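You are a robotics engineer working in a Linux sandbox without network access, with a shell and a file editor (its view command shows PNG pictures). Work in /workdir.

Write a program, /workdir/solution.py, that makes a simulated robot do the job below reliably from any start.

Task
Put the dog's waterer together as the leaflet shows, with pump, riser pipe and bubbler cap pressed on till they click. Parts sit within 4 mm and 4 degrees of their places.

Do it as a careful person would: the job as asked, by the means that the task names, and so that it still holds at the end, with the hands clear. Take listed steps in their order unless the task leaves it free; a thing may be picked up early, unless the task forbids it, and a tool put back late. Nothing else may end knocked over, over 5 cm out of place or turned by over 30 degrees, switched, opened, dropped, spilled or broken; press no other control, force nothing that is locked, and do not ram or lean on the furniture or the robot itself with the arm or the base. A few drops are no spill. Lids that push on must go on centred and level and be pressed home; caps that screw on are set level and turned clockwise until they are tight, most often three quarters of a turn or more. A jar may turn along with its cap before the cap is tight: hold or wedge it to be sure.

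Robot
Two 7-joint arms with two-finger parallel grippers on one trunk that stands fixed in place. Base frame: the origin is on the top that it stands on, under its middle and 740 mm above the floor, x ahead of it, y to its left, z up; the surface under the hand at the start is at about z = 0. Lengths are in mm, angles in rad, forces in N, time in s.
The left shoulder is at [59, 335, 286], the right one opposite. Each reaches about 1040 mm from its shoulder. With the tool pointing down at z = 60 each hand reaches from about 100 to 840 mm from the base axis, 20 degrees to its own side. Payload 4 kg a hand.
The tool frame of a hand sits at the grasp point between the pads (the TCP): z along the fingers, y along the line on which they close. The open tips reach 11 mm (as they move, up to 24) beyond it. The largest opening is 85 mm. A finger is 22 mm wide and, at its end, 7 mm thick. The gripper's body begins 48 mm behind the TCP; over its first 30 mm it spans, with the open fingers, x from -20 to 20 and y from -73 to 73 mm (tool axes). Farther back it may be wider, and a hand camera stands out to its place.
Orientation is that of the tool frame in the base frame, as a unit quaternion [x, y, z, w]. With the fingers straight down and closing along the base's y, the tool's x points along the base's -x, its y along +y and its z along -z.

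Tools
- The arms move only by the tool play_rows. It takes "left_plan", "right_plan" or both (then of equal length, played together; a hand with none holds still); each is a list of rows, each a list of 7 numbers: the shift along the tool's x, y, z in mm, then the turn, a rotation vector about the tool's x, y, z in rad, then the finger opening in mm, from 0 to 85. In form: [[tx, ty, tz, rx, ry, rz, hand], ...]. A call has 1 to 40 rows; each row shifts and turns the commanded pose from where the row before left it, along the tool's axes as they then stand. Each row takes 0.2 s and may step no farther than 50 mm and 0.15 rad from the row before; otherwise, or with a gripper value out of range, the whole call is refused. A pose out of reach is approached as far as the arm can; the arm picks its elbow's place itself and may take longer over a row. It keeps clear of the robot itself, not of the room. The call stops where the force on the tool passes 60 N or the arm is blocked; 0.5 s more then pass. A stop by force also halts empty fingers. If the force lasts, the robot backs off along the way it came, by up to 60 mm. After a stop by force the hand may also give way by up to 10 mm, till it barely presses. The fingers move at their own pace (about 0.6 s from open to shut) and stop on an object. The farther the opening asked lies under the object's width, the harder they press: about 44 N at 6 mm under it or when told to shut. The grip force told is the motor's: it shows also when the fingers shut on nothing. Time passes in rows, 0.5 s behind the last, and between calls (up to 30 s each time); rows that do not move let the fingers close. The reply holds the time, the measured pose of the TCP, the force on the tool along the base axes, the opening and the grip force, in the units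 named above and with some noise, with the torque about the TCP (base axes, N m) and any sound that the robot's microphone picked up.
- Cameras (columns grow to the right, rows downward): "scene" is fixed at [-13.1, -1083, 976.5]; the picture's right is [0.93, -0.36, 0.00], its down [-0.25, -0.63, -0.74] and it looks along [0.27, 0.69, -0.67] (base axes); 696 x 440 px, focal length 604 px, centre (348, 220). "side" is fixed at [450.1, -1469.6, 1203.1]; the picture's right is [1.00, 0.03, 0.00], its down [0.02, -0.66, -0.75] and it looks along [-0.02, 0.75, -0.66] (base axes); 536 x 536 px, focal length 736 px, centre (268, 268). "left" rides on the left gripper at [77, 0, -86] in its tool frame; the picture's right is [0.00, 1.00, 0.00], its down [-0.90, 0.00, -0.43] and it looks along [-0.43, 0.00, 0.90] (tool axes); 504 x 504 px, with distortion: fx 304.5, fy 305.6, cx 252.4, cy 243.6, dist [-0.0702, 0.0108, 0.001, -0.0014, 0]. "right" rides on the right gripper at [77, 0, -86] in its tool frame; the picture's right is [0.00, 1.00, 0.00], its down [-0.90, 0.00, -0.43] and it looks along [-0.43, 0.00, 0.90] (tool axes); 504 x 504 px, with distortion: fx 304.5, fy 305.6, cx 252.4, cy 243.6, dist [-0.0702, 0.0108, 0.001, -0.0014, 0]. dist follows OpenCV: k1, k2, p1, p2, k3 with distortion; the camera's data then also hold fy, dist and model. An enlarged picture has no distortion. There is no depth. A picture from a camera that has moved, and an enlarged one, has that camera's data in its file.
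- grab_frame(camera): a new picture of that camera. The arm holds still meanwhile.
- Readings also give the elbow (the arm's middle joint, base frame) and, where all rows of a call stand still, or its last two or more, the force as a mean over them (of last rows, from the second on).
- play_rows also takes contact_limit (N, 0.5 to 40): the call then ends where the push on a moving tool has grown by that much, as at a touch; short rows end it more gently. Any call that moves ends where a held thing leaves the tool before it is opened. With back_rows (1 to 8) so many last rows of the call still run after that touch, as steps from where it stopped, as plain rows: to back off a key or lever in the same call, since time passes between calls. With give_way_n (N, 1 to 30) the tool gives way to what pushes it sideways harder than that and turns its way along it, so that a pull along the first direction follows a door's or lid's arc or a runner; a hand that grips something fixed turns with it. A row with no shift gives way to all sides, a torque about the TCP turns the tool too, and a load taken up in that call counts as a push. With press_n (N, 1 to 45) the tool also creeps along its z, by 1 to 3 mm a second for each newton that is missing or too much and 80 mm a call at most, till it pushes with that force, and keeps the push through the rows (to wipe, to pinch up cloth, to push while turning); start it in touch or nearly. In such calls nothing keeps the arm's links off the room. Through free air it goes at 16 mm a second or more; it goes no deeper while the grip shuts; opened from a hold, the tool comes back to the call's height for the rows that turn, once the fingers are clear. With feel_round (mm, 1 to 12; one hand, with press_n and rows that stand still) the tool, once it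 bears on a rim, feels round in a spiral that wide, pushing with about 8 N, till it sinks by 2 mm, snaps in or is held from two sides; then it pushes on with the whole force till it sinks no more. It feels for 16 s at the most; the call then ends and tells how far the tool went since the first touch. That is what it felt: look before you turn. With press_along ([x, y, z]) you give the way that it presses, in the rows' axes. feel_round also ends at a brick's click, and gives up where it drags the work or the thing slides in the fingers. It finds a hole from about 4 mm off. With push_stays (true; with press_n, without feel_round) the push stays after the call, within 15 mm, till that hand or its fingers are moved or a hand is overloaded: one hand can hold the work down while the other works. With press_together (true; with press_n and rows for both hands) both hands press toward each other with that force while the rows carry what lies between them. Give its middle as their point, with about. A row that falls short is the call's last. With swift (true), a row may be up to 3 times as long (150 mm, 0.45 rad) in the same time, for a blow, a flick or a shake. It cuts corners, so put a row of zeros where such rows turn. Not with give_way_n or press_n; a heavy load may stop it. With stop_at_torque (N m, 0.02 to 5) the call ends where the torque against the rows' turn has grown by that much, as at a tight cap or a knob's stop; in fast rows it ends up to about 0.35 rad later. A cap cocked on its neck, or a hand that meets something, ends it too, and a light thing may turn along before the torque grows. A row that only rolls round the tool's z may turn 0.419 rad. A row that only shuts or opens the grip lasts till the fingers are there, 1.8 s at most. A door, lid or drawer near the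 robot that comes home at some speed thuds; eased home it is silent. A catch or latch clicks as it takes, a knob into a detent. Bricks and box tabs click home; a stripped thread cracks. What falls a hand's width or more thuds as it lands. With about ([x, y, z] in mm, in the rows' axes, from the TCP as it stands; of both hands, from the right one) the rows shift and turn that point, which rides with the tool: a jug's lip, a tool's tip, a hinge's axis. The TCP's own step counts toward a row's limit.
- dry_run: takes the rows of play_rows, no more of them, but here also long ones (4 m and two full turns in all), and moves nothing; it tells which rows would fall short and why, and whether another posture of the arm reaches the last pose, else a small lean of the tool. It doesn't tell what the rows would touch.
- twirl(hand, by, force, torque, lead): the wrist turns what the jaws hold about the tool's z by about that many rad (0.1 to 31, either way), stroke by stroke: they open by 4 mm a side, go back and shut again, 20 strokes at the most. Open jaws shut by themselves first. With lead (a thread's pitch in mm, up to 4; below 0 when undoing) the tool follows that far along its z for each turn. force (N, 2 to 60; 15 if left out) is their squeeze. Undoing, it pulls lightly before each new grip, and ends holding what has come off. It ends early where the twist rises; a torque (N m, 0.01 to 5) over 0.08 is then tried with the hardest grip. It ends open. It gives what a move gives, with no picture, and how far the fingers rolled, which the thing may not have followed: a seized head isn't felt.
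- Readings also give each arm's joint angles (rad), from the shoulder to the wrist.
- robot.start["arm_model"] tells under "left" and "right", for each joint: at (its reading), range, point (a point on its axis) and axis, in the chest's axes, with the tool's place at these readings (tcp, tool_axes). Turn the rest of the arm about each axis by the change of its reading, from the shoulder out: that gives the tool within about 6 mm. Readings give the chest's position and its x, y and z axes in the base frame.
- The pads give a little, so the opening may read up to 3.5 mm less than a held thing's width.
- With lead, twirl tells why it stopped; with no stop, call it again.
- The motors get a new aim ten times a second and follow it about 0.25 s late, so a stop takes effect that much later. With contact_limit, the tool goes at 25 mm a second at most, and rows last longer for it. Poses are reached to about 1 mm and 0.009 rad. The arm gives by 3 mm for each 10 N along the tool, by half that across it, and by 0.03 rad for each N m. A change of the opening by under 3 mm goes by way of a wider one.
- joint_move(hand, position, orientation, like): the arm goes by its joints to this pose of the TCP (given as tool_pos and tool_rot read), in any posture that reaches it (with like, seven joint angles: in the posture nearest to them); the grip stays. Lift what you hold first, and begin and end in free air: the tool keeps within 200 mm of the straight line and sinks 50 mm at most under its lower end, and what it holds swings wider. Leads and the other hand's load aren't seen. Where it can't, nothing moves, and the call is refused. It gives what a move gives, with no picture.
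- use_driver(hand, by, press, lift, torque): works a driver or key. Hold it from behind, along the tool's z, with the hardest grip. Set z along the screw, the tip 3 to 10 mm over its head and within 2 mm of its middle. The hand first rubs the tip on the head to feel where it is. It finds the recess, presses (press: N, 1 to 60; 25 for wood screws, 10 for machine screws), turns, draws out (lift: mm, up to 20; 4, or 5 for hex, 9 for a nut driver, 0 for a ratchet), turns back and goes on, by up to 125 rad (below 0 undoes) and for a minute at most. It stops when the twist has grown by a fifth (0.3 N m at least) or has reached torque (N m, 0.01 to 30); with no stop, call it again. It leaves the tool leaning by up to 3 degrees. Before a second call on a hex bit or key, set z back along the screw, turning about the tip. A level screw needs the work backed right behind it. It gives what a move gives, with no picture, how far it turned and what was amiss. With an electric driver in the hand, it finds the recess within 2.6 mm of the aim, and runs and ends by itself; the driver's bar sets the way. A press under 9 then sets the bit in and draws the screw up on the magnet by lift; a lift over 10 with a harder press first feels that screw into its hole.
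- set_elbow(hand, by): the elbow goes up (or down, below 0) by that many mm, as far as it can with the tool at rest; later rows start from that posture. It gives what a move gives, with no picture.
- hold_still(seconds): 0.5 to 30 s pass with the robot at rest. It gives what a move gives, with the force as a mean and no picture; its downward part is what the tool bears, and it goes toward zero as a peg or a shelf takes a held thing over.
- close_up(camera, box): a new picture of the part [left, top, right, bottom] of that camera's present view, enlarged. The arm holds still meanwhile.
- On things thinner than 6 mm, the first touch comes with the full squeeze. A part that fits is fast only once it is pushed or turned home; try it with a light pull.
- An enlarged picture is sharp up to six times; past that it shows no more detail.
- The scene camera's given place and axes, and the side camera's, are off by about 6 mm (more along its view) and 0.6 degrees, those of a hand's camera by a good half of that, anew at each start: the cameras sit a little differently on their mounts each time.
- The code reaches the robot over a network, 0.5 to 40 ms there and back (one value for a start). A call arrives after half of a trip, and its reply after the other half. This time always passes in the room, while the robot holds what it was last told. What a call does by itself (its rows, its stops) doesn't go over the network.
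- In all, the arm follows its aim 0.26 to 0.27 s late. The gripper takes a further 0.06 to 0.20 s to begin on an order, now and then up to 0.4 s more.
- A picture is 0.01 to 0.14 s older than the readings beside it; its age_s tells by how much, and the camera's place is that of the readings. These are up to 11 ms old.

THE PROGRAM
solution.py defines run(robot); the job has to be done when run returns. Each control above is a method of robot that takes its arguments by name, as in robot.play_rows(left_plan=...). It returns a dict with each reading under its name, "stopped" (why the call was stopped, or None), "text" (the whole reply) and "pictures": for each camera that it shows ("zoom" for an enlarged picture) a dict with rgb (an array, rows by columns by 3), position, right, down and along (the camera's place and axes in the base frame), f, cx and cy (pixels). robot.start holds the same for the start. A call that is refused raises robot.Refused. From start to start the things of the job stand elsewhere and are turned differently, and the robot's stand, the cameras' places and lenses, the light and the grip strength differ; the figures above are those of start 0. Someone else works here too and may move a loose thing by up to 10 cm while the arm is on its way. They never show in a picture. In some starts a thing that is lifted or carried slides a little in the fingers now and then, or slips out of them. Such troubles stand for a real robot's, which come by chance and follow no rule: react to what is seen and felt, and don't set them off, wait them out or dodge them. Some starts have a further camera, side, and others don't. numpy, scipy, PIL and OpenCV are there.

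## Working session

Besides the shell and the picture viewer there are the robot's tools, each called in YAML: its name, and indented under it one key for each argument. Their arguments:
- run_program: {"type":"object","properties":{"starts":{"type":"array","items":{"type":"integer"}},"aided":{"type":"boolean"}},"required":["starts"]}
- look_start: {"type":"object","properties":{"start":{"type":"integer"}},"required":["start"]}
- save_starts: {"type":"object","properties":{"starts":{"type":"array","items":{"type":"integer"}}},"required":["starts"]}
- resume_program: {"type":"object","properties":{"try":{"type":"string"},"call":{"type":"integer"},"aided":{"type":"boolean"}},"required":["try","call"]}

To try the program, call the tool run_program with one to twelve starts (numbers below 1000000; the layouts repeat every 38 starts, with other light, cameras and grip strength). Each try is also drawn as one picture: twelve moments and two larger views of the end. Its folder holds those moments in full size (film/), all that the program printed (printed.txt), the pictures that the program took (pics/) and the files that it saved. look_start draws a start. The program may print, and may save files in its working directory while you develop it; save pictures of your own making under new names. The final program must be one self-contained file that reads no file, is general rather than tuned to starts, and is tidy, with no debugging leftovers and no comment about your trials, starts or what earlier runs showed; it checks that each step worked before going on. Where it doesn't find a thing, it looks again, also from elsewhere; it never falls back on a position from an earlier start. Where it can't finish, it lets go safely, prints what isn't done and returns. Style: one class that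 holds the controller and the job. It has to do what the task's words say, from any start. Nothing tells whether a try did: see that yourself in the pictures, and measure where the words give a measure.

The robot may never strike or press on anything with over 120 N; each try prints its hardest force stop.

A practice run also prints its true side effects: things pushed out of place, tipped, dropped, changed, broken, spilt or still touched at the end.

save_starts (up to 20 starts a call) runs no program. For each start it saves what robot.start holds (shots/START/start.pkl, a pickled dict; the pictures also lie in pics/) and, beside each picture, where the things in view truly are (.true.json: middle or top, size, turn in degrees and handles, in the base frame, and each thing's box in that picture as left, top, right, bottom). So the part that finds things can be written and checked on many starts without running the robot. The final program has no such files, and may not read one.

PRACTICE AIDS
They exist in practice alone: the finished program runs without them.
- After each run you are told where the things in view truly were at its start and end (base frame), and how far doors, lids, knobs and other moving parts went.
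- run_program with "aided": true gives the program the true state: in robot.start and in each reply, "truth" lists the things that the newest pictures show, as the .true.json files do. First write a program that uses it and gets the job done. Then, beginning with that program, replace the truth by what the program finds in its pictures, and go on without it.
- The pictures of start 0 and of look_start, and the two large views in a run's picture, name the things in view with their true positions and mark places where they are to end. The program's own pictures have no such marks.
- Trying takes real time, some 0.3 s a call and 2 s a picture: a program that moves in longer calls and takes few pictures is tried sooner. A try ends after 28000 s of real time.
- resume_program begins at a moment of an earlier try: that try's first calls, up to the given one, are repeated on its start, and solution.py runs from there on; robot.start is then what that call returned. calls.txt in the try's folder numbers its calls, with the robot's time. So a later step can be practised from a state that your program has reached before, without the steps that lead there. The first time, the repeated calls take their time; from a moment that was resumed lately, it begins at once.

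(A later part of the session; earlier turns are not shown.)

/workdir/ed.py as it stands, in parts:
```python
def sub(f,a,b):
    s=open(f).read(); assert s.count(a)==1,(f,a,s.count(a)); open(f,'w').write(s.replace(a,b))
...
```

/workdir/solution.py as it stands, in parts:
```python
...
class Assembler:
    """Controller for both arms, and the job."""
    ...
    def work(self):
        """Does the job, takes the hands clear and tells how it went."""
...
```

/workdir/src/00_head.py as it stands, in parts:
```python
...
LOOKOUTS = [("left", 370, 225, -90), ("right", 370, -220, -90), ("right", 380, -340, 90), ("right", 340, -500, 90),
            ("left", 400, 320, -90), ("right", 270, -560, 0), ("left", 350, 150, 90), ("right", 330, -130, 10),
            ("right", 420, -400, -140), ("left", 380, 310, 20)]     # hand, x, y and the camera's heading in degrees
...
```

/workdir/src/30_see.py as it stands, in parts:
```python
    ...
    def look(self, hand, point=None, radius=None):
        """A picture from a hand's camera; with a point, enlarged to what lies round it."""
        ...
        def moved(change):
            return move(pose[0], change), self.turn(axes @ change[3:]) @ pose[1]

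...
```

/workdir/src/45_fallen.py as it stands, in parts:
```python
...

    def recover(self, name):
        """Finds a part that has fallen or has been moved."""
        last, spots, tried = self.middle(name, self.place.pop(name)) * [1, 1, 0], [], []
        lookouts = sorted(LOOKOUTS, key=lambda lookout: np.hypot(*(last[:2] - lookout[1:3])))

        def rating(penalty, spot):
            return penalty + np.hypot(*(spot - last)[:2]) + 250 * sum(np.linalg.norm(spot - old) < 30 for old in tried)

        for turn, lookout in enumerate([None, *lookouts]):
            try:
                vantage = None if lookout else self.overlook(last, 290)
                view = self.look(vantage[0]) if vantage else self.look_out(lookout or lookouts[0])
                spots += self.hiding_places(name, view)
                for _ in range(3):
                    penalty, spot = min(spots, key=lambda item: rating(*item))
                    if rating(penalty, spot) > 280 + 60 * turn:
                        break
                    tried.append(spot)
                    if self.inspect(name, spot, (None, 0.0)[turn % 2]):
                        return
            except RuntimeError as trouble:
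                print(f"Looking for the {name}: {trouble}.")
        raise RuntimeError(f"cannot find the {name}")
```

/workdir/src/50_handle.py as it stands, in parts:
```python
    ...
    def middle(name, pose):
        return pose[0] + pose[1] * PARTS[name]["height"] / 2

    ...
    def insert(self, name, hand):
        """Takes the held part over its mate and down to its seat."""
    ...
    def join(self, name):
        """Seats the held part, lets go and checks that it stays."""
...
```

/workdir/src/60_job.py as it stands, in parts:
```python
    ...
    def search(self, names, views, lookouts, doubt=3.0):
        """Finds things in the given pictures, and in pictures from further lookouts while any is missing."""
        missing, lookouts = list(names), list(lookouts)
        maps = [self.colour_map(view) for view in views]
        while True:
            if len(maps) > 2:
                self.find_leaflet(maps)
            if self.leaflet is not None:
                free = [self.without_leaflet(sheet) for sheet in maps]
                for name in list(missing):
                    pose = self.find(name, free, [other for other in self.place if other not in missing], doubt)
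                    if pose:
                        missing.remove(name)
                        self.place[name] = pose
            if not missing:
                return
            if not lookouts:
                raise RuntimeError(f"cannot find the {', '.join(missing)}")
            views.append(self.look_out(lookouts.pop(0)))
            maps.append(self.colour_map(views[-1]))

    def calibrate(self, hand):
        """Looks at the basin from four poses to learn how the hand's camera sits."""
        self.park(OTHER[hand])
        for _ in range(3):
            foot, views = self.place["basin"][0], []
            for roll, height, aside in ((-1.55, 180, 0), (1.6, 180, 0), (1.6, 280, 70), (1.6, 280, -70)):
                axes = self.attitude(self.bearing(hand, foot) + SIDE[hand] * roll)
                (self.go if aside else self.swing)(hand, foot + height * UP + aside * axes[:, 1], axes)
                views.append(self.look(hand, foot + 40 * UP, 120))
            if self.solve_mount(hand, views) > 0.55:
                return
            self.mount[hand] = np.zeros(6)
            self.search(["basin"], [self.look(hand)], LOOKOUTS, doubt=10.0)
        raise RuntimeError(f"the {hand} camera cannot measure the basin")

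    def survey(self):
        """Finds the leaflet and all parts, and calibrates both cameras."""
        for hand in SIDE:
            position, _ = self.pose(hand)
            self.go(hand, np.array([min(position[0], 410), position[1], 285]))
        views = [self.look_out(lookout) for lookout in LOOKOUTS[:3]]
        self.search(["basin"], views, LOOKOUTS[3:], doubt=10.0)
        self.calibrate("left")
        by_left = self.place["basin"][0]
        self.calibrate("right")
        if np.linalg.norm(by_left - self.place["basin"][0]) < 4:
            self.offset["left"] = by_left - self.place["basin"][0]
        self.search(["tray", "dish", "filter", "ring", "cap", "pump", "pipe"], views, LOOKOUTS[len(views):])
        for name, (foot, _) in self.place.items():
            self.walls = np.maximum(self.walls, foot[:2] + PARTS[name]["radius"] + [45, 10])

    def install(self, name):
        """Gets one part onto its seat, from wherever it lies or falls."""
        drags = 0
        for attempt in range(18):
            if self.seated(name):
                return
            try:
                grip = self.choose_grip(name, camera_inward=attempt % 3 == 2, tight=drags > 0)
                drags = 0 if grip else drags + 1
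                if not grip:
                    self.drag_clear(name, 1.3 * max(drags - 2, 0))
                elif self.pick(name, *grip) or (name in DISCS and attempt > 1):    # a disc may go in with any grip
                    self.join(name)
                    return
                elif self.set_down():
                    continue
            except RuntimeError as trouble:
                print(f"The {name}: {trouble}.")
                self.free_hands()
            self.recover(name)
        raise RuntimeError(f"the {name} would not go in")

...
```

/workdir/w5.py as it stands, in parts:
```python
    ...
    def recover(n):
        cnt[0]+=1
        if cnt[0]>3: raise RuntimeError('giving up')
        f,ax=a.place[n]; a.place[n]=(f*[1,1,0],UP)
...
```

```bash
cd /workdir && cat src/30_see.py; cat ed.py build.sh
```

```text
    # ------------------------------------------------------------------ pictures

    def view_of(self, picture, hand=None):
        """A picture with its camera's data and, for a hand's camera, the state of that hand."""
        view = dict(rgb=np.asarray(picture["rgb"]), hand=hand, eye=np.array(picture["position"], float),
                    axes=np.array([picture[key] for key in ("right", "down", "along")], float).T,
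                    focal=np.array([picture["f"], picture.get("fy", picture["f"])], float),
                    centre=np.array([picture["cx"], picture["cy"]]) - 0.5, dist=picture.get("dist"))
        if hand:
            view["eye"] -= self.offset[hand]
            view.update(tool=self.pose(hand), opening=self.state[hand + "_opening"])
        return view

    def view_from(self, hand, position, axes):
        """The data that a hand's camera would have with the tool at this pose."""
        view = self.lens[hand]
        change = axes @ view["tool"][1].T
        return dict(view, eye=position + change @ (view["eye"] - view["tool"][0]), axes=change @ view["axes"],
                    tool=(position, axes), opening=self.opening[hand])

    def look(self, hand, point=None, radius=None):
        """A picture from a hand's camera; with a point, enlarged to what lies round it."""
        self.play(hand, [np.zeros(6)])
        if point is None:
            return self.view_of(self.robot.grab_frame(camera=hand)["pictures"][hand], hand)
        view = self.view_from(hand, *self.pose(hand))
        size = np.array(view["rgb"].shape[1::-1])
        half = int(np.clip(1.15 * radius * self.scale(view, point), size.min() / 12, size.min() / 2))
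        corner = np.clip(self.project(view, point).astype(int) - half, 0, size - 2 * half)
        box = [*corner.tolist(), *(corner + 2 * half).tolist()]
        return self.view_of(self.robot.close_up(camera=hand, box=box)["pictures"]["zoom"], hand)

    def camera(self, view, mount=None):
        """The camera's place and axes, corrected for how it sits on its mount."""
        if not view["hand"]:
            return view["eye"], view["axes"]
        mount = self.mount[view["hand"]] if mount is None else mount
        return view["eye"] + view["axes"] @ mount[:3], view["axes"] @ self.turn(mount[3:])

    def project(self, view, points, mount=None):
        """The pixels at which points appear."""
        eye, axes = self.camera(view, mount)
        local = (points - eye) @ axes
        depth = np.maximum(local[..., 2], 1e-3)
        x, y = np.clip(local[..., 0] / depth, -3, 3), np.clip(local[..., 1] / depth, -3, 3)
        x = np.where(local[..., 2] > 1, x, 3)
        if view["dist"] is not None:
            k1, k2, p1, p2, k3 = view["dist"]
            r2 = x * x + y * y
            gain = 1 + r2 * (k1 + r2 * (k2 + r2 * k3))
            x, y = (x * gain + 2 * p1 * x * y + p2 * (r2 + 2 * x * x),
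                    y * gain + 2 * p2 * x * y + p1 * (r2 + 2 * y * y))
        return np.stack([x, y], axis=-1) * view["focal"] + view["centre"]

    def scale(self, view, point):
        """Pixels to the millimetre at a point."""
        eye, axes = self.camera(view)
        return view["focal"][0] / max((point - eye) @ axes[:, 2], 20.0)

    def in_sight(self, view, points, margin=1.0):
        """Which points lie within the picture and not behind the hand's own fingers."""
        pixels = self.project(view, points)
        seen = ((pixels > 4) & (pixels < np.array(view["rgb"].shape[1::-1]) - 5)).all(axis=-1)
        if not view["hand"]:
            return seen
        position, axes = view["tool"]
        tip, half = self.tip_reach(view["opening"]), view["opening"] / 2
        eye = (self.camera(view)[0] - position) @ axes
        rays = (points - position) @ axes - eye
        rays[np.abs(rays) < 1e-9] = 1e-9
        boxes = [((-20, -75, -120), (20, 75, -46))]
        for side in (-1, 1):
            boxes += [((-11, side * half, tip - 40), (11, side * (half + 8), tip)),
                      ((-14, side * (half + 6), tip - 40), (14, side * (half + 15), tip - 12)),
                      ((-20, side * min(half, 22), -48), (20, side * 73, tip - 36))]
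        for box in boxes:
            first = (np.min(box, axis=0) - margin - eye) / rays
            second = (np.max(box, axis=0) + margin - eye) / rays
            enter, leave = np.minimum(first, second).max(axis=-1), np.maximum(first, second).min(axis=-1)
            seen &= ~((enter < leave) & (enter < 1) & (leave > 0))
        return seen

    # ------------------------------------------------------------------ fitting outlines

    @staticmethod
    def circle(radius, height, angles):
        return np.c_[radius * np.cos(angles), radius * np.sin(angles), np.full(len(angles), float(height))]

    @staticmethod
    def frame_of(axis):
        """Axes of a frame whose z is the given one."""
        first = np.cross([0.0, 1.0, 0.0] if abs(axis[1]) < 0.9 else [1.0, 0.0, 0.0], axis)
        first /= np.linalg.norm(first)
        return np.c_[first, np.cross(axis, first), axis]

    def hidden_by(self, name, pose, points, eye):
        """Which points the body of a part hides from the eye."""
        rays = (eye - points) / np.linalg.norm(eye - points, axis=1, keepdims=True)
        offsets = self.middle(name, pose) - points
        size = np.hypot(PARTS[name]["radius"], PARTS[name]["height"] / 2)
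        hidden = np.linalg.norm(np.cross(offsets, rays), axis=1) < size
        farthest = np.linalg.norm(offsets, axis=1).max(initial=0) + size
        steps = np.r_[np.arange(0.8, 12, 0.8), np.arange(12, farthest, 2.0)]
        path = points[hidden, None] + rays[hidden, None] * steps[:100, None]
        hidden[hidden] = (self.gaps_to(name, pose, path) < -0.3).any(axis=1)
        return hidden

    def outline(self, name, pose, view, among=(), stride=1):
        """Points on a part's visible edges, and the edges' normals in the picture."""
        frame, eye = self.frame_of(pose[1]), self.camera(view)[0]
        points, along = [], []
        for radius, height in PARTS[name]["rims"]:
            angles = np.linspace(0, 2 * np.pi, int(np.clip(5 * radius, 30, 140)), endpoint=False)
            points.append(self.circle(radius, height, angles))
            along.append(self.circle(1, 0, angles + np.pi / 2))
        x, y, _ = (eye - pose[0]) @ frame
        for radius, low, high in PARTS[name]["walls"]:
            if np.hypot(x, y) > 1.2 * radius:
                angles = np.arctan2(y, x) + np.array([-1, 1]) * np.arccos(radius / np.hypot(x, y))
                for height in np.arange(low, high, 2.0):
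                    points.append(self.circle(radius, height, angles))
                    along.append([UP, UP])
        points, along = (np.concatenate(values)[::stride] @ frame.T for values in (points, along))
        points += pose[0]
        keep = self.in_sight(view, points)
        for body, body_pose in ((name, pose), *among):
            keep &= ~self.hidden_by(body, body_pose, points, eye)
        points, along = points[keep], along[keep]
        tangents = self.project(view, points + 0.1 * along) - self.project(view, points)
        return points, tangents[:, ::-1] * [1, -1] / (np.linalg.norm(tangents, axis=1, keepdims=True) + 1e-9)

    @staticmethod
    def tones(view, blur):
        """The picture, smoothed, with its dark tones spread out."""
        if blur not in view:
            view[blur] = cv2.GaussianBlur(16 * np.sqrt(view["rgb"].astype(np.float32) + 4), (0, 0), blur)
        return view[blur]

    def find_edges(self, view, pixels, normals, reach):
        """The strongest edge within reach pixels along each normal, and a weight for it."""
        steps = np.arange(-reach - 1.5, reach + 1.6, 0.5)
        grid = (pixels[:, None] + normals[:, None] * steps[:, None]).astype(np.float32)
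        tones = cv2.remap(self.tones(view, 1.0), grid[..., 0], grid[..., 1], cv2.INTER_LINEAR,
                          borderMode=cv2.BORDER_REPLICATE)
        slope = np.linalg.norm(tones[:, 4:] - tones[:, :-4], axis=2)
        before, middle, after = slope[:, :-2], slope[:, 1:-1], slope[:, 2:]
        peaks = np.where((middle >= before) & (middle > after), middle, 0)
        best = (np.arange(len(pixels)), (np.sqrt(peaks) * (1 - 0.5 * (steps[3:-3] / reach) ** 2)).argmax(axis=1))
        bend = np.minimum(before[best] - 2 * middle[best] + after[best], -1e-6)
        offset = steps[3:-3][best[1]] + np.clip(0.25 * (before[best] - after[best]) / bend, -0.25, 0.25)
        return pixels + normals * offset[:, None], np.clip((peaks[best] - 2.5) / 6, 0, 1)

    @staticmethod
    def in_glare(view, pixels):
        """Which pixels are burnt out, so that an edge there is shifted or does not show at all."""
        columns, rows = np.round(pixels).astype(int).T
        return view["rgb"][rows, columns].min(axis=1) > 244

    def edge_layers(self, view, blur):
        """For each of 16 directions of an edge's normal, a picture of how plain such an edge is, from 0 to 1."""
        gx, gy = (blur * cv2.Scharr(self.tones(view, blur), -1, *order, scale=1 / 16) for order in ((1, 0), (0, 1)))
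        xx, xy, yy = (np.einsum("ijk,ijk->ij", *pair) for pair in ((gx, gx), (gx, gy), (gy, gy)))
        across = np.sqrt(np.abs([(xx + yy) / 2 + (xx - yy) / 2 * cos + xy * sin
                                 for cos, sin, _ in self.circle(1, 0, np.arange(16) * np.pi / 8).astype(np.float32)]))
        strength = np.maximum(across - 1.5 * np.roll(across, 8, axis=0), 0)
        return strength / (strength + 20)

    @staticmethod
    def layer_of(normals):
        return np.round(np.arctan2(normals[:, 1], normals[:, 0]) * 16 / np.pi).astype(int) % 16

    def best_change(self, outlines, move, spread):
        """Tries a grid of changes of pose and gives the one that lays the outlines best on edges."""
        free, sights = np.flatnonzero(spread), []
        for view, points, normals in outlines:
            points, normals = points[::1 + len(points) // 260], normals[::1 + len(points) // 260]
            pixels = self.project(view, points)
            nudged = [self.project(view, move(points, 0.01 * spread * np.eye(6)[k])) for k in free]
            slopes = 100 * (np.array(nudged) - pixels)
            sights.append((view, pixels, normals, slopes, self.scale(view, points.mean(axis=0))))
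        travel = np.max([np.abs((slopes * normals).sum(axis=2)).mean(axis=1) / scale
                         for _, _, normals, slopes, scale in sights], axis=0)
        step = max(1 / sights[0][-1], travel.max() / 35)
        while np.prod(2 * (travel // step) + 1) > 9000:
            step *= 1.1
        grid = np.array(list(itertools.product(*(np.arange(-n, n + 1) / max(n, 1) for n in travel // step))))
        score = 0
        for view, pixels, normals, slopes, scale in sights:
            layers = self.edge_layers(view, round(1.1 * max(step * scale, 1), 1))
            columns, rows = ((pixels[:, k] + 0.5 + grid @ slopes[..., k]).astype(int).clip(0, layers.shape[2 - k] - 1)
                             for k in (0, 1))
            score = score + layers[self.layer_of(normals), rows, columns].mean(axis=1)
        change = np.zeros(6)
        change[free] = grid[(score * (1 - 0.03 * (grid ** 2).sum(axis=1))).argmax()] * spread[free]
        return change

    def fit(self, name, views, pose, spread, axes=None, pivot=None, among=()):
        """Lays a part's outline on pictures of it; gives its pose and the share of the outline found.

        spread tells how far the part may be from pose: along the three axes, and about them at pivot.
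        """
        spread, axes = np.array(spread, float), np.eye(3) if axes is None else axes
        pivot = pose[0] if pivot is None else pivot
        free = np.flatnonzero(spread)

        def move(points, change):
            return pivot + (points - pivot) @ self.turn(axes @ change[3:]).T + axes @ change[:3]

        def moved(change):
            return move(pose[0], change), self.turn(axes @ change[3:]) @ pose[1]

        outlines = [(view, *self.outline(name, pose, view, among)) for view in views]
        if min(len(points) for _, points, _ in outlines) < 20:
            return pose, 0.0
        change = self.best_change(outlines, move, spread)
        for reach in (1.5, 1.0, 0.6, 0.5, 0.4):
            sights = []
            for view in views:
                points, normals = self.outline(name, moved(change), view, among)
                if not len(points):
                    continue
                pixels, scale = self.project(view, points), self.scale(view, points.mean(axis=0))
                found, weight = self.find_edges(view, pixels, normals, max(2.5, round(reach * scale)))
                rest = pivot + (points - pivot - axes @ change[:3]) @ self.turn(axes @ change[3:])
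                nudged = [self.project(view, move(rest, change + 0.01 * spread * np.eye(6)[k])) for k in free]
                slope = 100 * ((np.array(nudged) - pixels) * normals).sum(axis=2).T / scale
                miss, glare = ((found - pixels) * normals).sum(axis=1) / scale, self.in_glare(view, pixels)
                sights.append((slope, miss, weight, glare, max(0.3, 0.9 / scale) * (1 + 0.7 * glare)))
            if not sights:
                return pose, 0.0
            slope, miss, weight, glare, limit = map(np.concatenate, zip(*sights))
            step = np.zeros(len(free))
            for _ in range(6):
                trust = weight / (limit ** 2 * (1 + ((miss - slope @ step) / (1.5 * reach * limit)) ** 2))
                step = np.linalg.solve(slope.T @ (slope * trust[:, None]) + 10 * np.eye(len(free)),
                                       slope.T @ (trust * miss) - 10 * change[free] / spread[free])
            change[free] += step * spread[free]
        hits = (np.abs(miss - slope @ step) < limit) & (weight > 0.15)
        return moved(change), float(hits.sum() / max((hits | ~glare).sum(), 0.65 * len(hits)))

    def solve_mount(self, hand, views):
        """Finds how a hand's camera sits from pictures of the basin; gives the share of its outline found."""
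        foot, sightings = self.place["basin"][0], []
        self.mount[hand] = np.zeros(6)
        for view in views:
            pose, _ = self.fit("basin", [view], (foot, UP), (14, 14, 8, 0, 0, 0))
            sightings.append(self.fit("basin", [view], pose, (2, 2, 3, 0.02, 0.02, 0))[0])
        units = np.array([4, 4, 4, 0.007, 0.007, 0.007, 10, 10])
        guess = np.zeros(8)
        for reach in (0.8, 0.8, 0.6):
            edges = []
            for view, pose in zip(views, sightings):
                points, normals = self.outline("basin", pose, view)
                scale = self.scale(view, pose[0] + 40 * UP)
                found, weight = self.find_edges(view, self.project(view, points), normals, max(2.5, reach * scale))
                edges.append((view, (points - pose[0]) @ self.frame_of(pose[1]), found, normals, weight, scale))

            def misses(values):
                mount, middle = (values * units)[:6], foot + np.r_[(values * units)[6:], 0]
                return np.concatenate([((self.project(view, middle + local, mount) - found) * normals).sum(axis=1)
                                       * weight / scale for view, local, found, normals, weight, scale in edges]
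                                      + [0.3 * values])

            guess = least_squares(misses, least_squares(misses, guess).x, loss="cauchy", f_scale=0.15).x
            self.mount[hand] = (guess * units)[:6]
            sightings = [(foot + np.r_[(guess * units)[6:], 0], UP)] * len(views)
        self.place["basin"] = sightings[0]
        return min(self.fit("basin", [view], sightings[0], (0.01, 0.01, 0, 0, 0, 0))[1] for view in views)
def sub(f,a,b):
    s=open(f).read(); assert s.count(a)==1,(f,a,s.count(a)); open(f,'w').write(s.replace(a,b))
def cut(f,a,b,new):
    s=open(f).read(); i=s.index(a); j=s.index(b,i) if b else len(s); open(f,'w').write(s[:i]+new+s[j:])
H,A,M,S,F,G,K,J=['src/'+n+'.py' for n in '00_head 10_arm 20_move 30_see 40_find 45_fallen 50_handle 60_job'.split()]
#!/bin/bash
cd /workdir; if [ "$1" = final ]; then cat src/*.py > solution.py; else (cat src/*.py devlog.py; sed "s/^INJECT=0/INJECT=${1:-0}/" dev_d.py) > solution.py; fi; python -m py_compile solution.py && echo built
```

```bash
cd /workdir && cat > /tmp/e.py <<'EOF'
import sys; sys.path.insert(0,'/workdir')
from ed import *
sub(J,'''        """Finds things in the given pictures, and in pictures from further lookouts while any is missing."""''',
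'''        """Finds things in the given pictures, and from further lookouts while any is missing; gives those left."""''')
sub(J,'''            if not missing:
                return
            if not lookouts:
                raise RuntimeError(f"cannot find the {', '.join(missing)}")
''','''            if not missing or not lookouts:
                return missing
''')
sub(J,'''            self.search(["basin"], [self.look(hand)], LOOKOUTS, doubt=10.0)
''','''            if self.search(["basin"], [self.look(hand)], LOOKOUTS, doubt=10.0):
                break
''')
sub(J,'''        self.search(["basin"], views, LOOKOUTS[3:], doubt=10.0)
''','''        if self.search(["basin"], views, LOOKOUTS[3:], doubt=10.0):
            raise RuntimeError("cannot find the basin and the leaflet")
''')
sub(J,'''        self.search(["tray", "dish", "filter", "ring", "cap", "pump", "pipe"], views, LOOKOUTS[len(views):])
''','''        names = ["tray", "dish", "filter", "ring", "cap", "pump", "pipe"]
        for name in self.search(names, views, LOOKOUTS[len(views):]):
            self.recover(name, self.place["basin"][0])
''')
sub(J,'''            self.recover(name)
        raise''','''            self.recover(name, self.middle(name, self.place.pop(name)))
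        raise''')
sub(G,'''    def recover(self, name):
        """Finds a part that has fallen or has been moved."""
        last, spots, tried = self.middle(name, self.place.pop(name)) * [1, 1, 0], [], []
''','''    def recover(self, name, last):
        """Finds a part that has fallen or has been moved, beginning where it was last seen."""
        last, spots, tried = last * [1, 1, 0], [], []
''')
EOF
python /tmp/e.py && grep -n "recover" src/*.py devlog.py dev_d.py w5.py kin.py sv.py; grep -n "search(" *.py | grep -v "^solution" | head; cat devlog.py | head -60; cat dev_d.py
```

```text
src/45_fallen.py:149:    def recover(self, name, last):
src/60_job.py:62:            self.recover(name, self.place["basin"][0])
src/60_job.py:85:            self.recover(name, self.middle(name, self.place.pop(name)))
dev_d.py:26:    rc=a.recover
dev_d.py:27:    def recover(n):
dev_d.py:33:    a.recover=recover
w5.py:15:    def recover(n):
w5.py:19:    a.recover=recover
kin.py:47:    a.outline=lambda *x:[range(99)]; a.search=lambda *x,**y:None; a.recover=lambda n:None
fitshape.py:37:                    s,g=search(p['img'],uv,nn,max(2,round(Lmm*sc)))
gapat.py:6:g=lambda k: np.array(eval(re.search(k+r': (\[.*?\])',blk)[1]))
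geo.py:23:def search(img,uv,n,L):
st1.py:10:        q=float(re.search(r' q ([0-9.]+)',l).group(1)); key=(f['name'],tuple(f['spread']))
sv.py:12:        a.search(['basin'],V,[],doubt=10.); a.search(["tray", "dish", "filter", "ring", "cap", "pump", "pipe"],V,[])
t11.py:10:        q0=float(re.search(r' q ([0-9.]+)',l).group(1)); a.mount=f['mount']
t18.py:7:        m=re.search(r'true (\[.*?\])',l)
t20.py:14:            o.append('%s%s:%s>%d/%d'%({10:'a',3:'b',2:'h'}[f['spread'][0]],'' if t=='0' else '@'+t,re.search(r'q (\S+)',l)[1][2:],q*100,q2*100))
t28.py:11:        m=re.search(r'true (\[.*?\]) tilt (\d+)',l)

import time, pickle
NAMES={'waterer basin':'basin','waterer pump':'pump','riser pipe':'pipe','foam ring':'ring','filter tray':'tray','carbon filter':'filter','drinking dish':'dish','bubbler cap':'cap'}
np.set_printoptions(precision=2,suppress=True,linewidth=200)
class Log:
    def __init__(s,robot): s.r=robot; s.start=robot.start; s.Refused=robot.Refused; s.n=0; s.f=open('log.txt','w'); s.full=open('full.txt','w'); s.truth={}
    def say(s,*x): print(*x,file=s.f,flush=True)
    def __getattr__(s,k):
        def call(**kw):
            s.n+=1
            try: r=getattr(s.r,k)(**kw)
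            except s.Refused as e: s.say(s.n,k,'REFUSED',e); raise
            h=kw.get('hand') or kw.get('camera') or ('left' if 'left_plan' in kw else 'right')
            print(s.n,k,r['text'],file=s.full,flush=True)
            for t in r.get('truth') or []: s.truth[NAMES.get(t['name'],'leaflet')]=t
            o={a:b for a,b in kw.items() if a not in('hand','camera','position','orientation','like','left_plan','right_plan','box')}
            rows=np.array(kw.get(h+'_plan',[[0]*7]))
            if h+'_tool_pos' in r and k!='grab_frame':
                extra=[(a,str(b)[:130].replace('the force on the tool changed by as much as was asked','TOUCH')[:40 if 'changed by' in str(b) else 130]) for a,b in r.items() if not a.startswith(('left','right','chest','stopped in')) and a not in('text','pictures','time_s','truth') and b]
                if len(rows)>1 or k!='play_rows' or rows[:,:6].any() or extra: s.say(s.n,k[:5],h[0],len(rows),o or '','t',r['time_s'],r[h+'_tool_pos'],'F',r.get(h+'_mean force') or r[h+'_wrist_force'],'op',r[h+'_opening'],r[h+'_grip_force'],'ez',round(r[h+'_elbow'][2]),extra or '')
            return r
        return call
def instrument(a,log,keep=True):
    fit=a.fit; log.fits=[]
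    def f(name,views,pose,spread,*k,**kw):
        p,q=fit(name,views,pose,spread,*k,**kw)
        if not getattr(a,'quiet',0):
            t=log.truth.get(name); tr=''
            if t: tr='true %s tilt %s'%(t['centre'],t['tilt'])
            log.say('    fit#%d'%len(log.fits),name,views[0]['hand'],'mid',p[0]+p[1]*PARTS[name]['height']/2,'moved',p[0]-pose[0],'tilt',round(np.degrees(np.arccos(min(1,p[1][2]))),1),'q',round(q,2),tr)
            log.fits.append(dict(name=name,views=[dict({k:v for k,v in w.items() if isinstance(k,str) and k!='rgb'},png=cv2.imencode('.png',w['rgb'])[1] if keep else None) for w in views],pose=pose,spread=spread,k=k,kw=kw,result=p,mount={h:m.copy() for h,m in a.mount.items()}))
        return p,q
    a.fit=f
    sm=a.solve_mount
    def g(*k):
        a.quiet=1; q=sm(*k); a.quiet=0; log.say('    mount',k[0],a.mount[k[0]]*[1,1,1,1e3,1e3,1e3],'q',round(q,2),a.place['basin'][0]); return q
    a.solve_mount=g
def from_truth(a,start):
    for t in start['truth']:
        if t['name'] in NAMES: a.place[NAMES[t['name']]]=(np.array([*t['centre'][:2],0.]),UP)
        else:
            th=np.radians(t['yaw']+90); a.leaflet=np.array([t['centre'][0]-96.5*np.cos(th),t['centre'][1]-96.5*np.sin(th),th])

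import builtins
INJECT=0
def run(robot):
    log=Log(robot); a=Assembler(log); instrument(a,log); shots=[]
    rng=np.random.default_rng(int(abs(robot.start['left_tool_pos'][0]*1000+robot.start['right_tool_pos'][1]*77))+int(np.asarray(robot.start['pictures']['scene']['rgb']).sum()))
    def say(*x,**k):
        if 'file' in k: return builtins.print(*x,**k)
        log.say('PRINT',*x); builtins.print(' '.join(map(str,x)).replace('hand was stopped: stopped in row','')[:80])
    globals()['print']=say
    cm=a.colour_map
    def colour_map(v):
        if 'tag' not in v:
            v['tag']=(['L1','R2','R1']+['more']*999)[len(shots)]
            shots.append(dict({k:w for k,w in v.items() if k!='rgb' and isinstance(k,str)},png=cv2.imencode('.png',v['rgb'])[1],truth=dict(log.truth),mount={h:m.copy() for h,m in a.mount.items()},done=list(a.done),place=dict(a.place),leaflet=a.leaflet)); log.say('    shot',len(shots)-1)
        return cm(v)
    a.colour_map=colour_map
    fd=a.find
    def find(n,*k):
        a.quiet=1; p=fd(n,*k); a.quiet=0; t=log.truth.get(n,{}); log.say('    find',n,p and (a.middle(n,p),p[1]),'true',t.get('centre'),t.get('tilt')); return p
    a.find=find
    idf=a.identify
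    def identify(n,views,guesses):
        a.quiet=1; q,p=idf(n,views,guesses); a.quiet=0; log.say('    identify',n,round(q,2),p and (a.middle(n,p),p[1])); return q,p
    a.identify=identify
    rc=a.recover
    def recover(n):
        t=None; n0=log.n
        if 'truth' in robot.start: log.grab_frame(camera='scene'); t=log.truth[n]; log.say('RECOVER',n,t['centre'],t['tilt'])
        try: rc(n)
        finally:
            p=a.place.get(n); say(' ',n,'found',p and (a.middle(n,p).round().astype(int).tolist(),round(np.degrees(np.arccos(min(1,p[1][2]))))),'true',t and ([int(v) for v in t['centre']],t['tilt']),'calls',n0,log.n)
    a.recover=recover
    cg=a.choose_grip
    def choose_grip(n,**k):
        g=cg(n,**k)
        if not g: say('  no grip',k['tight'])
        else:
            b,o,c=g; gap=a.best_way(c[2],c[3],a.hand_balls(o),[n],True)[0]
            if gap<0 or b!=PARTS[n]['bands'][0]: say('  grip',b,o,c[1],'gap %.1f lean %.0f'%(gap,np.degrees(a.lean_of(c[3]))))
        return g
    a.choose_grip=choose_grip
    ins=a.install
    wrong=set(rng.choice(ORDER,2,replace=False)) if INJECT<0 else ()
    def install(n):
        log.say('=====',n)
        if n in wrong:
            real=a.place['basin'][0].copy(); ca=a.carry
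            def c2(position,axes):
                a.carry=ca; th=rng.uniform(0,6.3); d=rng.uniform(15,90)*np.array([np.cos(th),np.sin(th),0]); a.shift_assembly(d); say('WRONG',n,d.round()); return ca(position+d,axes)
            a.carry=c2
        ins(n)
    a.install=install
    play=a.play; plan={n:int(rng.random()<INJECT*(1 if PARTS[n]['radius']<50 else .5)) for n in ORDER}; carry=a.carry
    if INJECT==2: plan={n:3*(n=='pipe') for n in ORDER}; globals()['ORDER']=ORDER[:3]; sn_=a.snapped; a.snapped=lambda n:sn_(n if n in ORDER else 'pipe')
    def carry_(position,axes):
        n=a.held['name']
        if not plan[n]: return carry(position,axes)
        plan[n]-=1; phase=[1]
        def drop(hand,rows,**o):
            if len(rows)<4 or len(rows)>36: return play(hand,rows,**o)
            if phase[0]: phase[0]-=1; return play(hand,rows,**o)
            rows=[list(map(float,r)) for r in rows]; f=rng.uniform(0.55,1); i=int(f*(len(rows)-1))
            if INJECT==2:
                p,R=a.pose(hand); D=[]
                for r in rows: p=p+R@r[:3]; R=R@a.turn(r[3:6]); D.append(np.hypot(*(p-a.place['basin'][0])[:2]))
                i=int(np.argmin(np.abs(np.array(D)-rng.uniform(48,70))))+1; rows=rows[:i]
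            R_=[r+[a.opening[hand]] for r in rows[:i]]+[r+[min(85,a.held['width']+20)] for r in (rows[i:]+[[0.]*6]*4)[:4]]
            tw=rng.normal(0,.035,2)*(1 if PARTS[n]['radius']<50 else .3)
            for r in R_[-6:]:
                if np.linalg.norm(r[3:6])<.09: r[3]+=float(np.clip(tw[0],-.04,.04)); r[4]+=float(np.clip(tw[1],-.04,.04))
            a.command('play_rows',**{hand+'_plan':R_[:40]}); play(hand,[np.zeros(6)]*3); raise RuntimeError('INJECTED %.2f'%f)
        a.play=drop
        try: carry(position,axes)
        finally: a.play=play
    a.carry=carry_
    try: a.work(); say(' '.join(s[:2] for s in a.sounds),'calls',log.n)
    finally: pickle.dump(log.fits,open('fits.pkl','wb')); pickle.dump(shots,open('shots.pkl','wb'))
```

```bash
cd /workdir && sed -i 's/def recover(n):/def recover(n,last):/; s/try: rc(n)/try: rc(n,last)/' dev_d.py && sed -i 's/def recover(n):/def recover(n,last):/' w5.py && sed -i 's/a.search=lambda \*x,\*\*y:None; a.recover=lambda n:None/a.search=lambda *x,**y:[]; a.recover=lambda n,l:None/' kin.py
cat src/*.py > solution.py && cat >> solution.py <<'EOF'

import sys
def run(robot):
    a=Assembler(robot); fd=a.find
    a.find=lambda n,*k: None if n in ('pipe',) else fd(n,*k)
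    rc=a.recover
    def recover(n,l):
        try: rc(n,l)
        finally: print('recover',n,a.place.get(n), a.state['time_s'])
    a.recover=recover
    a.work()
EOF
python -m py_compile solution.py && echo ok
```

```text
ok
```

run_program:
  starts: [355,326,333]

```text
start 355: the program ran to its end; ended at 1069 s after 734 calls; force stops 0; side effects: none; picture: runs/046_start355/film.png
truly, at the start (base frame, mm): waterer basin middle [337.0, -64.0, 40.0], turned 3.0 degrees; foam ring middle [60.0, -428.0, 12.0], turned 156.0 degrees; filter tray middle [200.0, 178.0, 10.0], turned -87.0 degrees; carbon filter middle [408.0, 357.0, 9.0], turned 8.0 degrees; drinking dish middle [266.0, -309.0, 12.0], turned -101.0 degrees; waterer pump middle [307.0, -511.0, 21.0], turned -143.0 degrees; riser pipe middle [552.0, -272.0, 38.0], turned -44.0 degrees; bubbler cap middle [435.0, -323.0, 13.0], turned 43.0 degrees; dog waterer leaflet middle [623.0, -10.0, 133.0], turned -89.0 degrees
truly, at the end (base frame, mm): waterer basin middle [337.0, -64.0, 40.0], turned 3.0 degrees; foam ring middle [336.0, -65.0, 25.0], turned -1.0 degrees; filter tray middle [337.0, -64.0, 68.0], turned -97.0 degrees; carbon filter middle [337.0, -65.0, 70.0], turned -53.0 degrees; drinking dish middle [337.0, -64.0, 86.0], turned -64.0 degrees; waterer pump middle [337.0, -64.0, 29.0], turned 17.0 degrees; riser pipe middle [337.0, -64.0, 76.0], turned -4.0 degrees; bubbler cap middle [337.0, -64.0, 115.0], turned 83.0 degrees
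recover pipe (array([416.08286752,  -2.30851768,  19.10035223]), array([-0.75775903, -0.63939526,  0.13028799])) 335.1
The pipe: it is not where it was seen.
recover pipe (array([ 551.85213068, -272.39115247,    0.        ]), array([0., 0., 1.])) 860.9
The waterer is put together.

start 326: the program ran to its end; ended at 924 s after 616 calls; force stops 0; side effects: none; picture: runs/046_start326/film.png
truly, at the start (base frame, mm): waterer basin middle [321.0, -28.0, 40.0], turned -84.0 degrees; foam ring middle [301.0, -446.0, 12.0], turned -130.0 degrees; filter tray middle [302.0, 242.0, 10.0], turned -167.0 degrees; carbon filter middle [544.0, 342.0, 9.0], turned -106.0 degrees; drinking dish middle [337.0, -266.0, 12.0], turned -88.0 degrees; waterer pump middle [532.0, -385.0, 21.0], turned 150.0 degrees; riser pipe middle [516.0, 110.0, 38.0], turned -138.0 degrees; bubbler cap middle [494.0, -202.0, 13.0], turned -153.0 degrees; dog waterer leaflet middle [653.0, 18.0, 133.0], turned -91.0 degrees
truly, at the end (base frame, mm): waterer basin middle [321.0, -29.0, 40.0], turned -84.0 degrees; foam ring middle [321.0, -28.0, 25.0], turned -55.0 degrees; filter tray middle [321.0, -28.0, 68.0], turned 163.0 degrees; carbon filter middle [321.0, -29.0, 70.0], turned -166.0 degrees; drinking dish middle [321.0, -29.0, 86.0], turned -51.0 degrees; waterer pump middle [321.0, -29.0, 29.0], turned -148.0 degrees; riser pipe middle [321.0, -29.0, 76.0], turned -169.0 degrees; bubbler cap middle [321.0, -29.0, 115.0], turned -123.0 degrees
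recover pipe (array([515.94175792, 109.58044753,   0.        ]), array([0., 0., 1.])) 584.5
The pump: the right hand was stopped: stopped in row 7 (right hand): the held thing left the tool; the commanded pose is now the measured one.
recover pump (array([ 519.33023861, -384.38960575,    0.        ]), array([0., 0., 1.])) 621.8
The waterer is put together.

start 333: the program ran to its end; ended at 961 s after 628 calls; force stops 0; side effects: none; picture: runs/046_start333/film.png
truly, at the start (base frame, mm): waterer basin middle [358.0, 17.0, 40.0], turned 95.0 degrees; foam ring middle [661.0, -230.0, 12.0], turned -118.0 degrees; filter tray middle [296.0, 318.0, 10.0], turned 5.0 degrees; carbon filter middle [558.0, 470.0, 9.0], turned 175.0 degrees; drinking dish middle [272.0, -217.0, 12.0], turned -4.0 degrees; waterer pump middle [354.0, -375.0, 21.0], turned 175.0 degrees; riser pipe middle [447.0, -253.0, 38.0], turned -144.0 degrees; bubbler cap middle [522.0, -187.0, 13.0], turned 168.0 degrees; dog waterer leaflet middle [599.0, 110.0, 133.0], turned -92.0 degrees
truly, at the end (base frame, mm): waterer basin middle [358.0, 17.0, 40.0], turned 95.0 degrees; foam ring middle [358.0, 17.0, 25.0], turned -75.0 degrees; filter tray middle [359.0, 17.0, 68.0], turned -47.0 degrees; carbon filter middle [359.0, 17.0, 70.0], turned 120.0 degrees; drinking dish middle [358.0, 18.0, 86.0], turned 21.0 degrees; waterer pump middle [358.0, 17.0, 29.0], turned -125.0 degrees; riser pipe middle [358.0, 17.0, 76.0], turned -105.0 degrees; bubbler cap middle [358.0, 17.0, 115.0], turned -163.0 degrees; dog waterer leaflet middle [599.0, 110.0, 133.0], turned -92.0 degrees
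recover pipe (array([ 447.45516951, -253.09195632,    0.        ]), array([0., 0., 1.])) 617.9
The ring: the right hand was stopped: stopped in row 7 (right hand): the held thing left the tool; the commanded pose is now the measured one.
recover ring (array([ 660.69302332, -231.78373776,    0.        ]), array([0., 0., 1.])) 698.0
The waterer is put together.
```

```bash
cd /workdir && ./build.sh final && awk 'length>120' solution.py; python -m pyflakes solution.py 2>&1 | head; cp solution.py old/solution_final_047.py; rm -rf old/src_g; cp -r src old/src_g; tail -5 solution.py
```

```text
built
python3.13: No module named pyflakes
            print("The waterer is put together.")


def run(robot):
    Assembler(robot).work()
```

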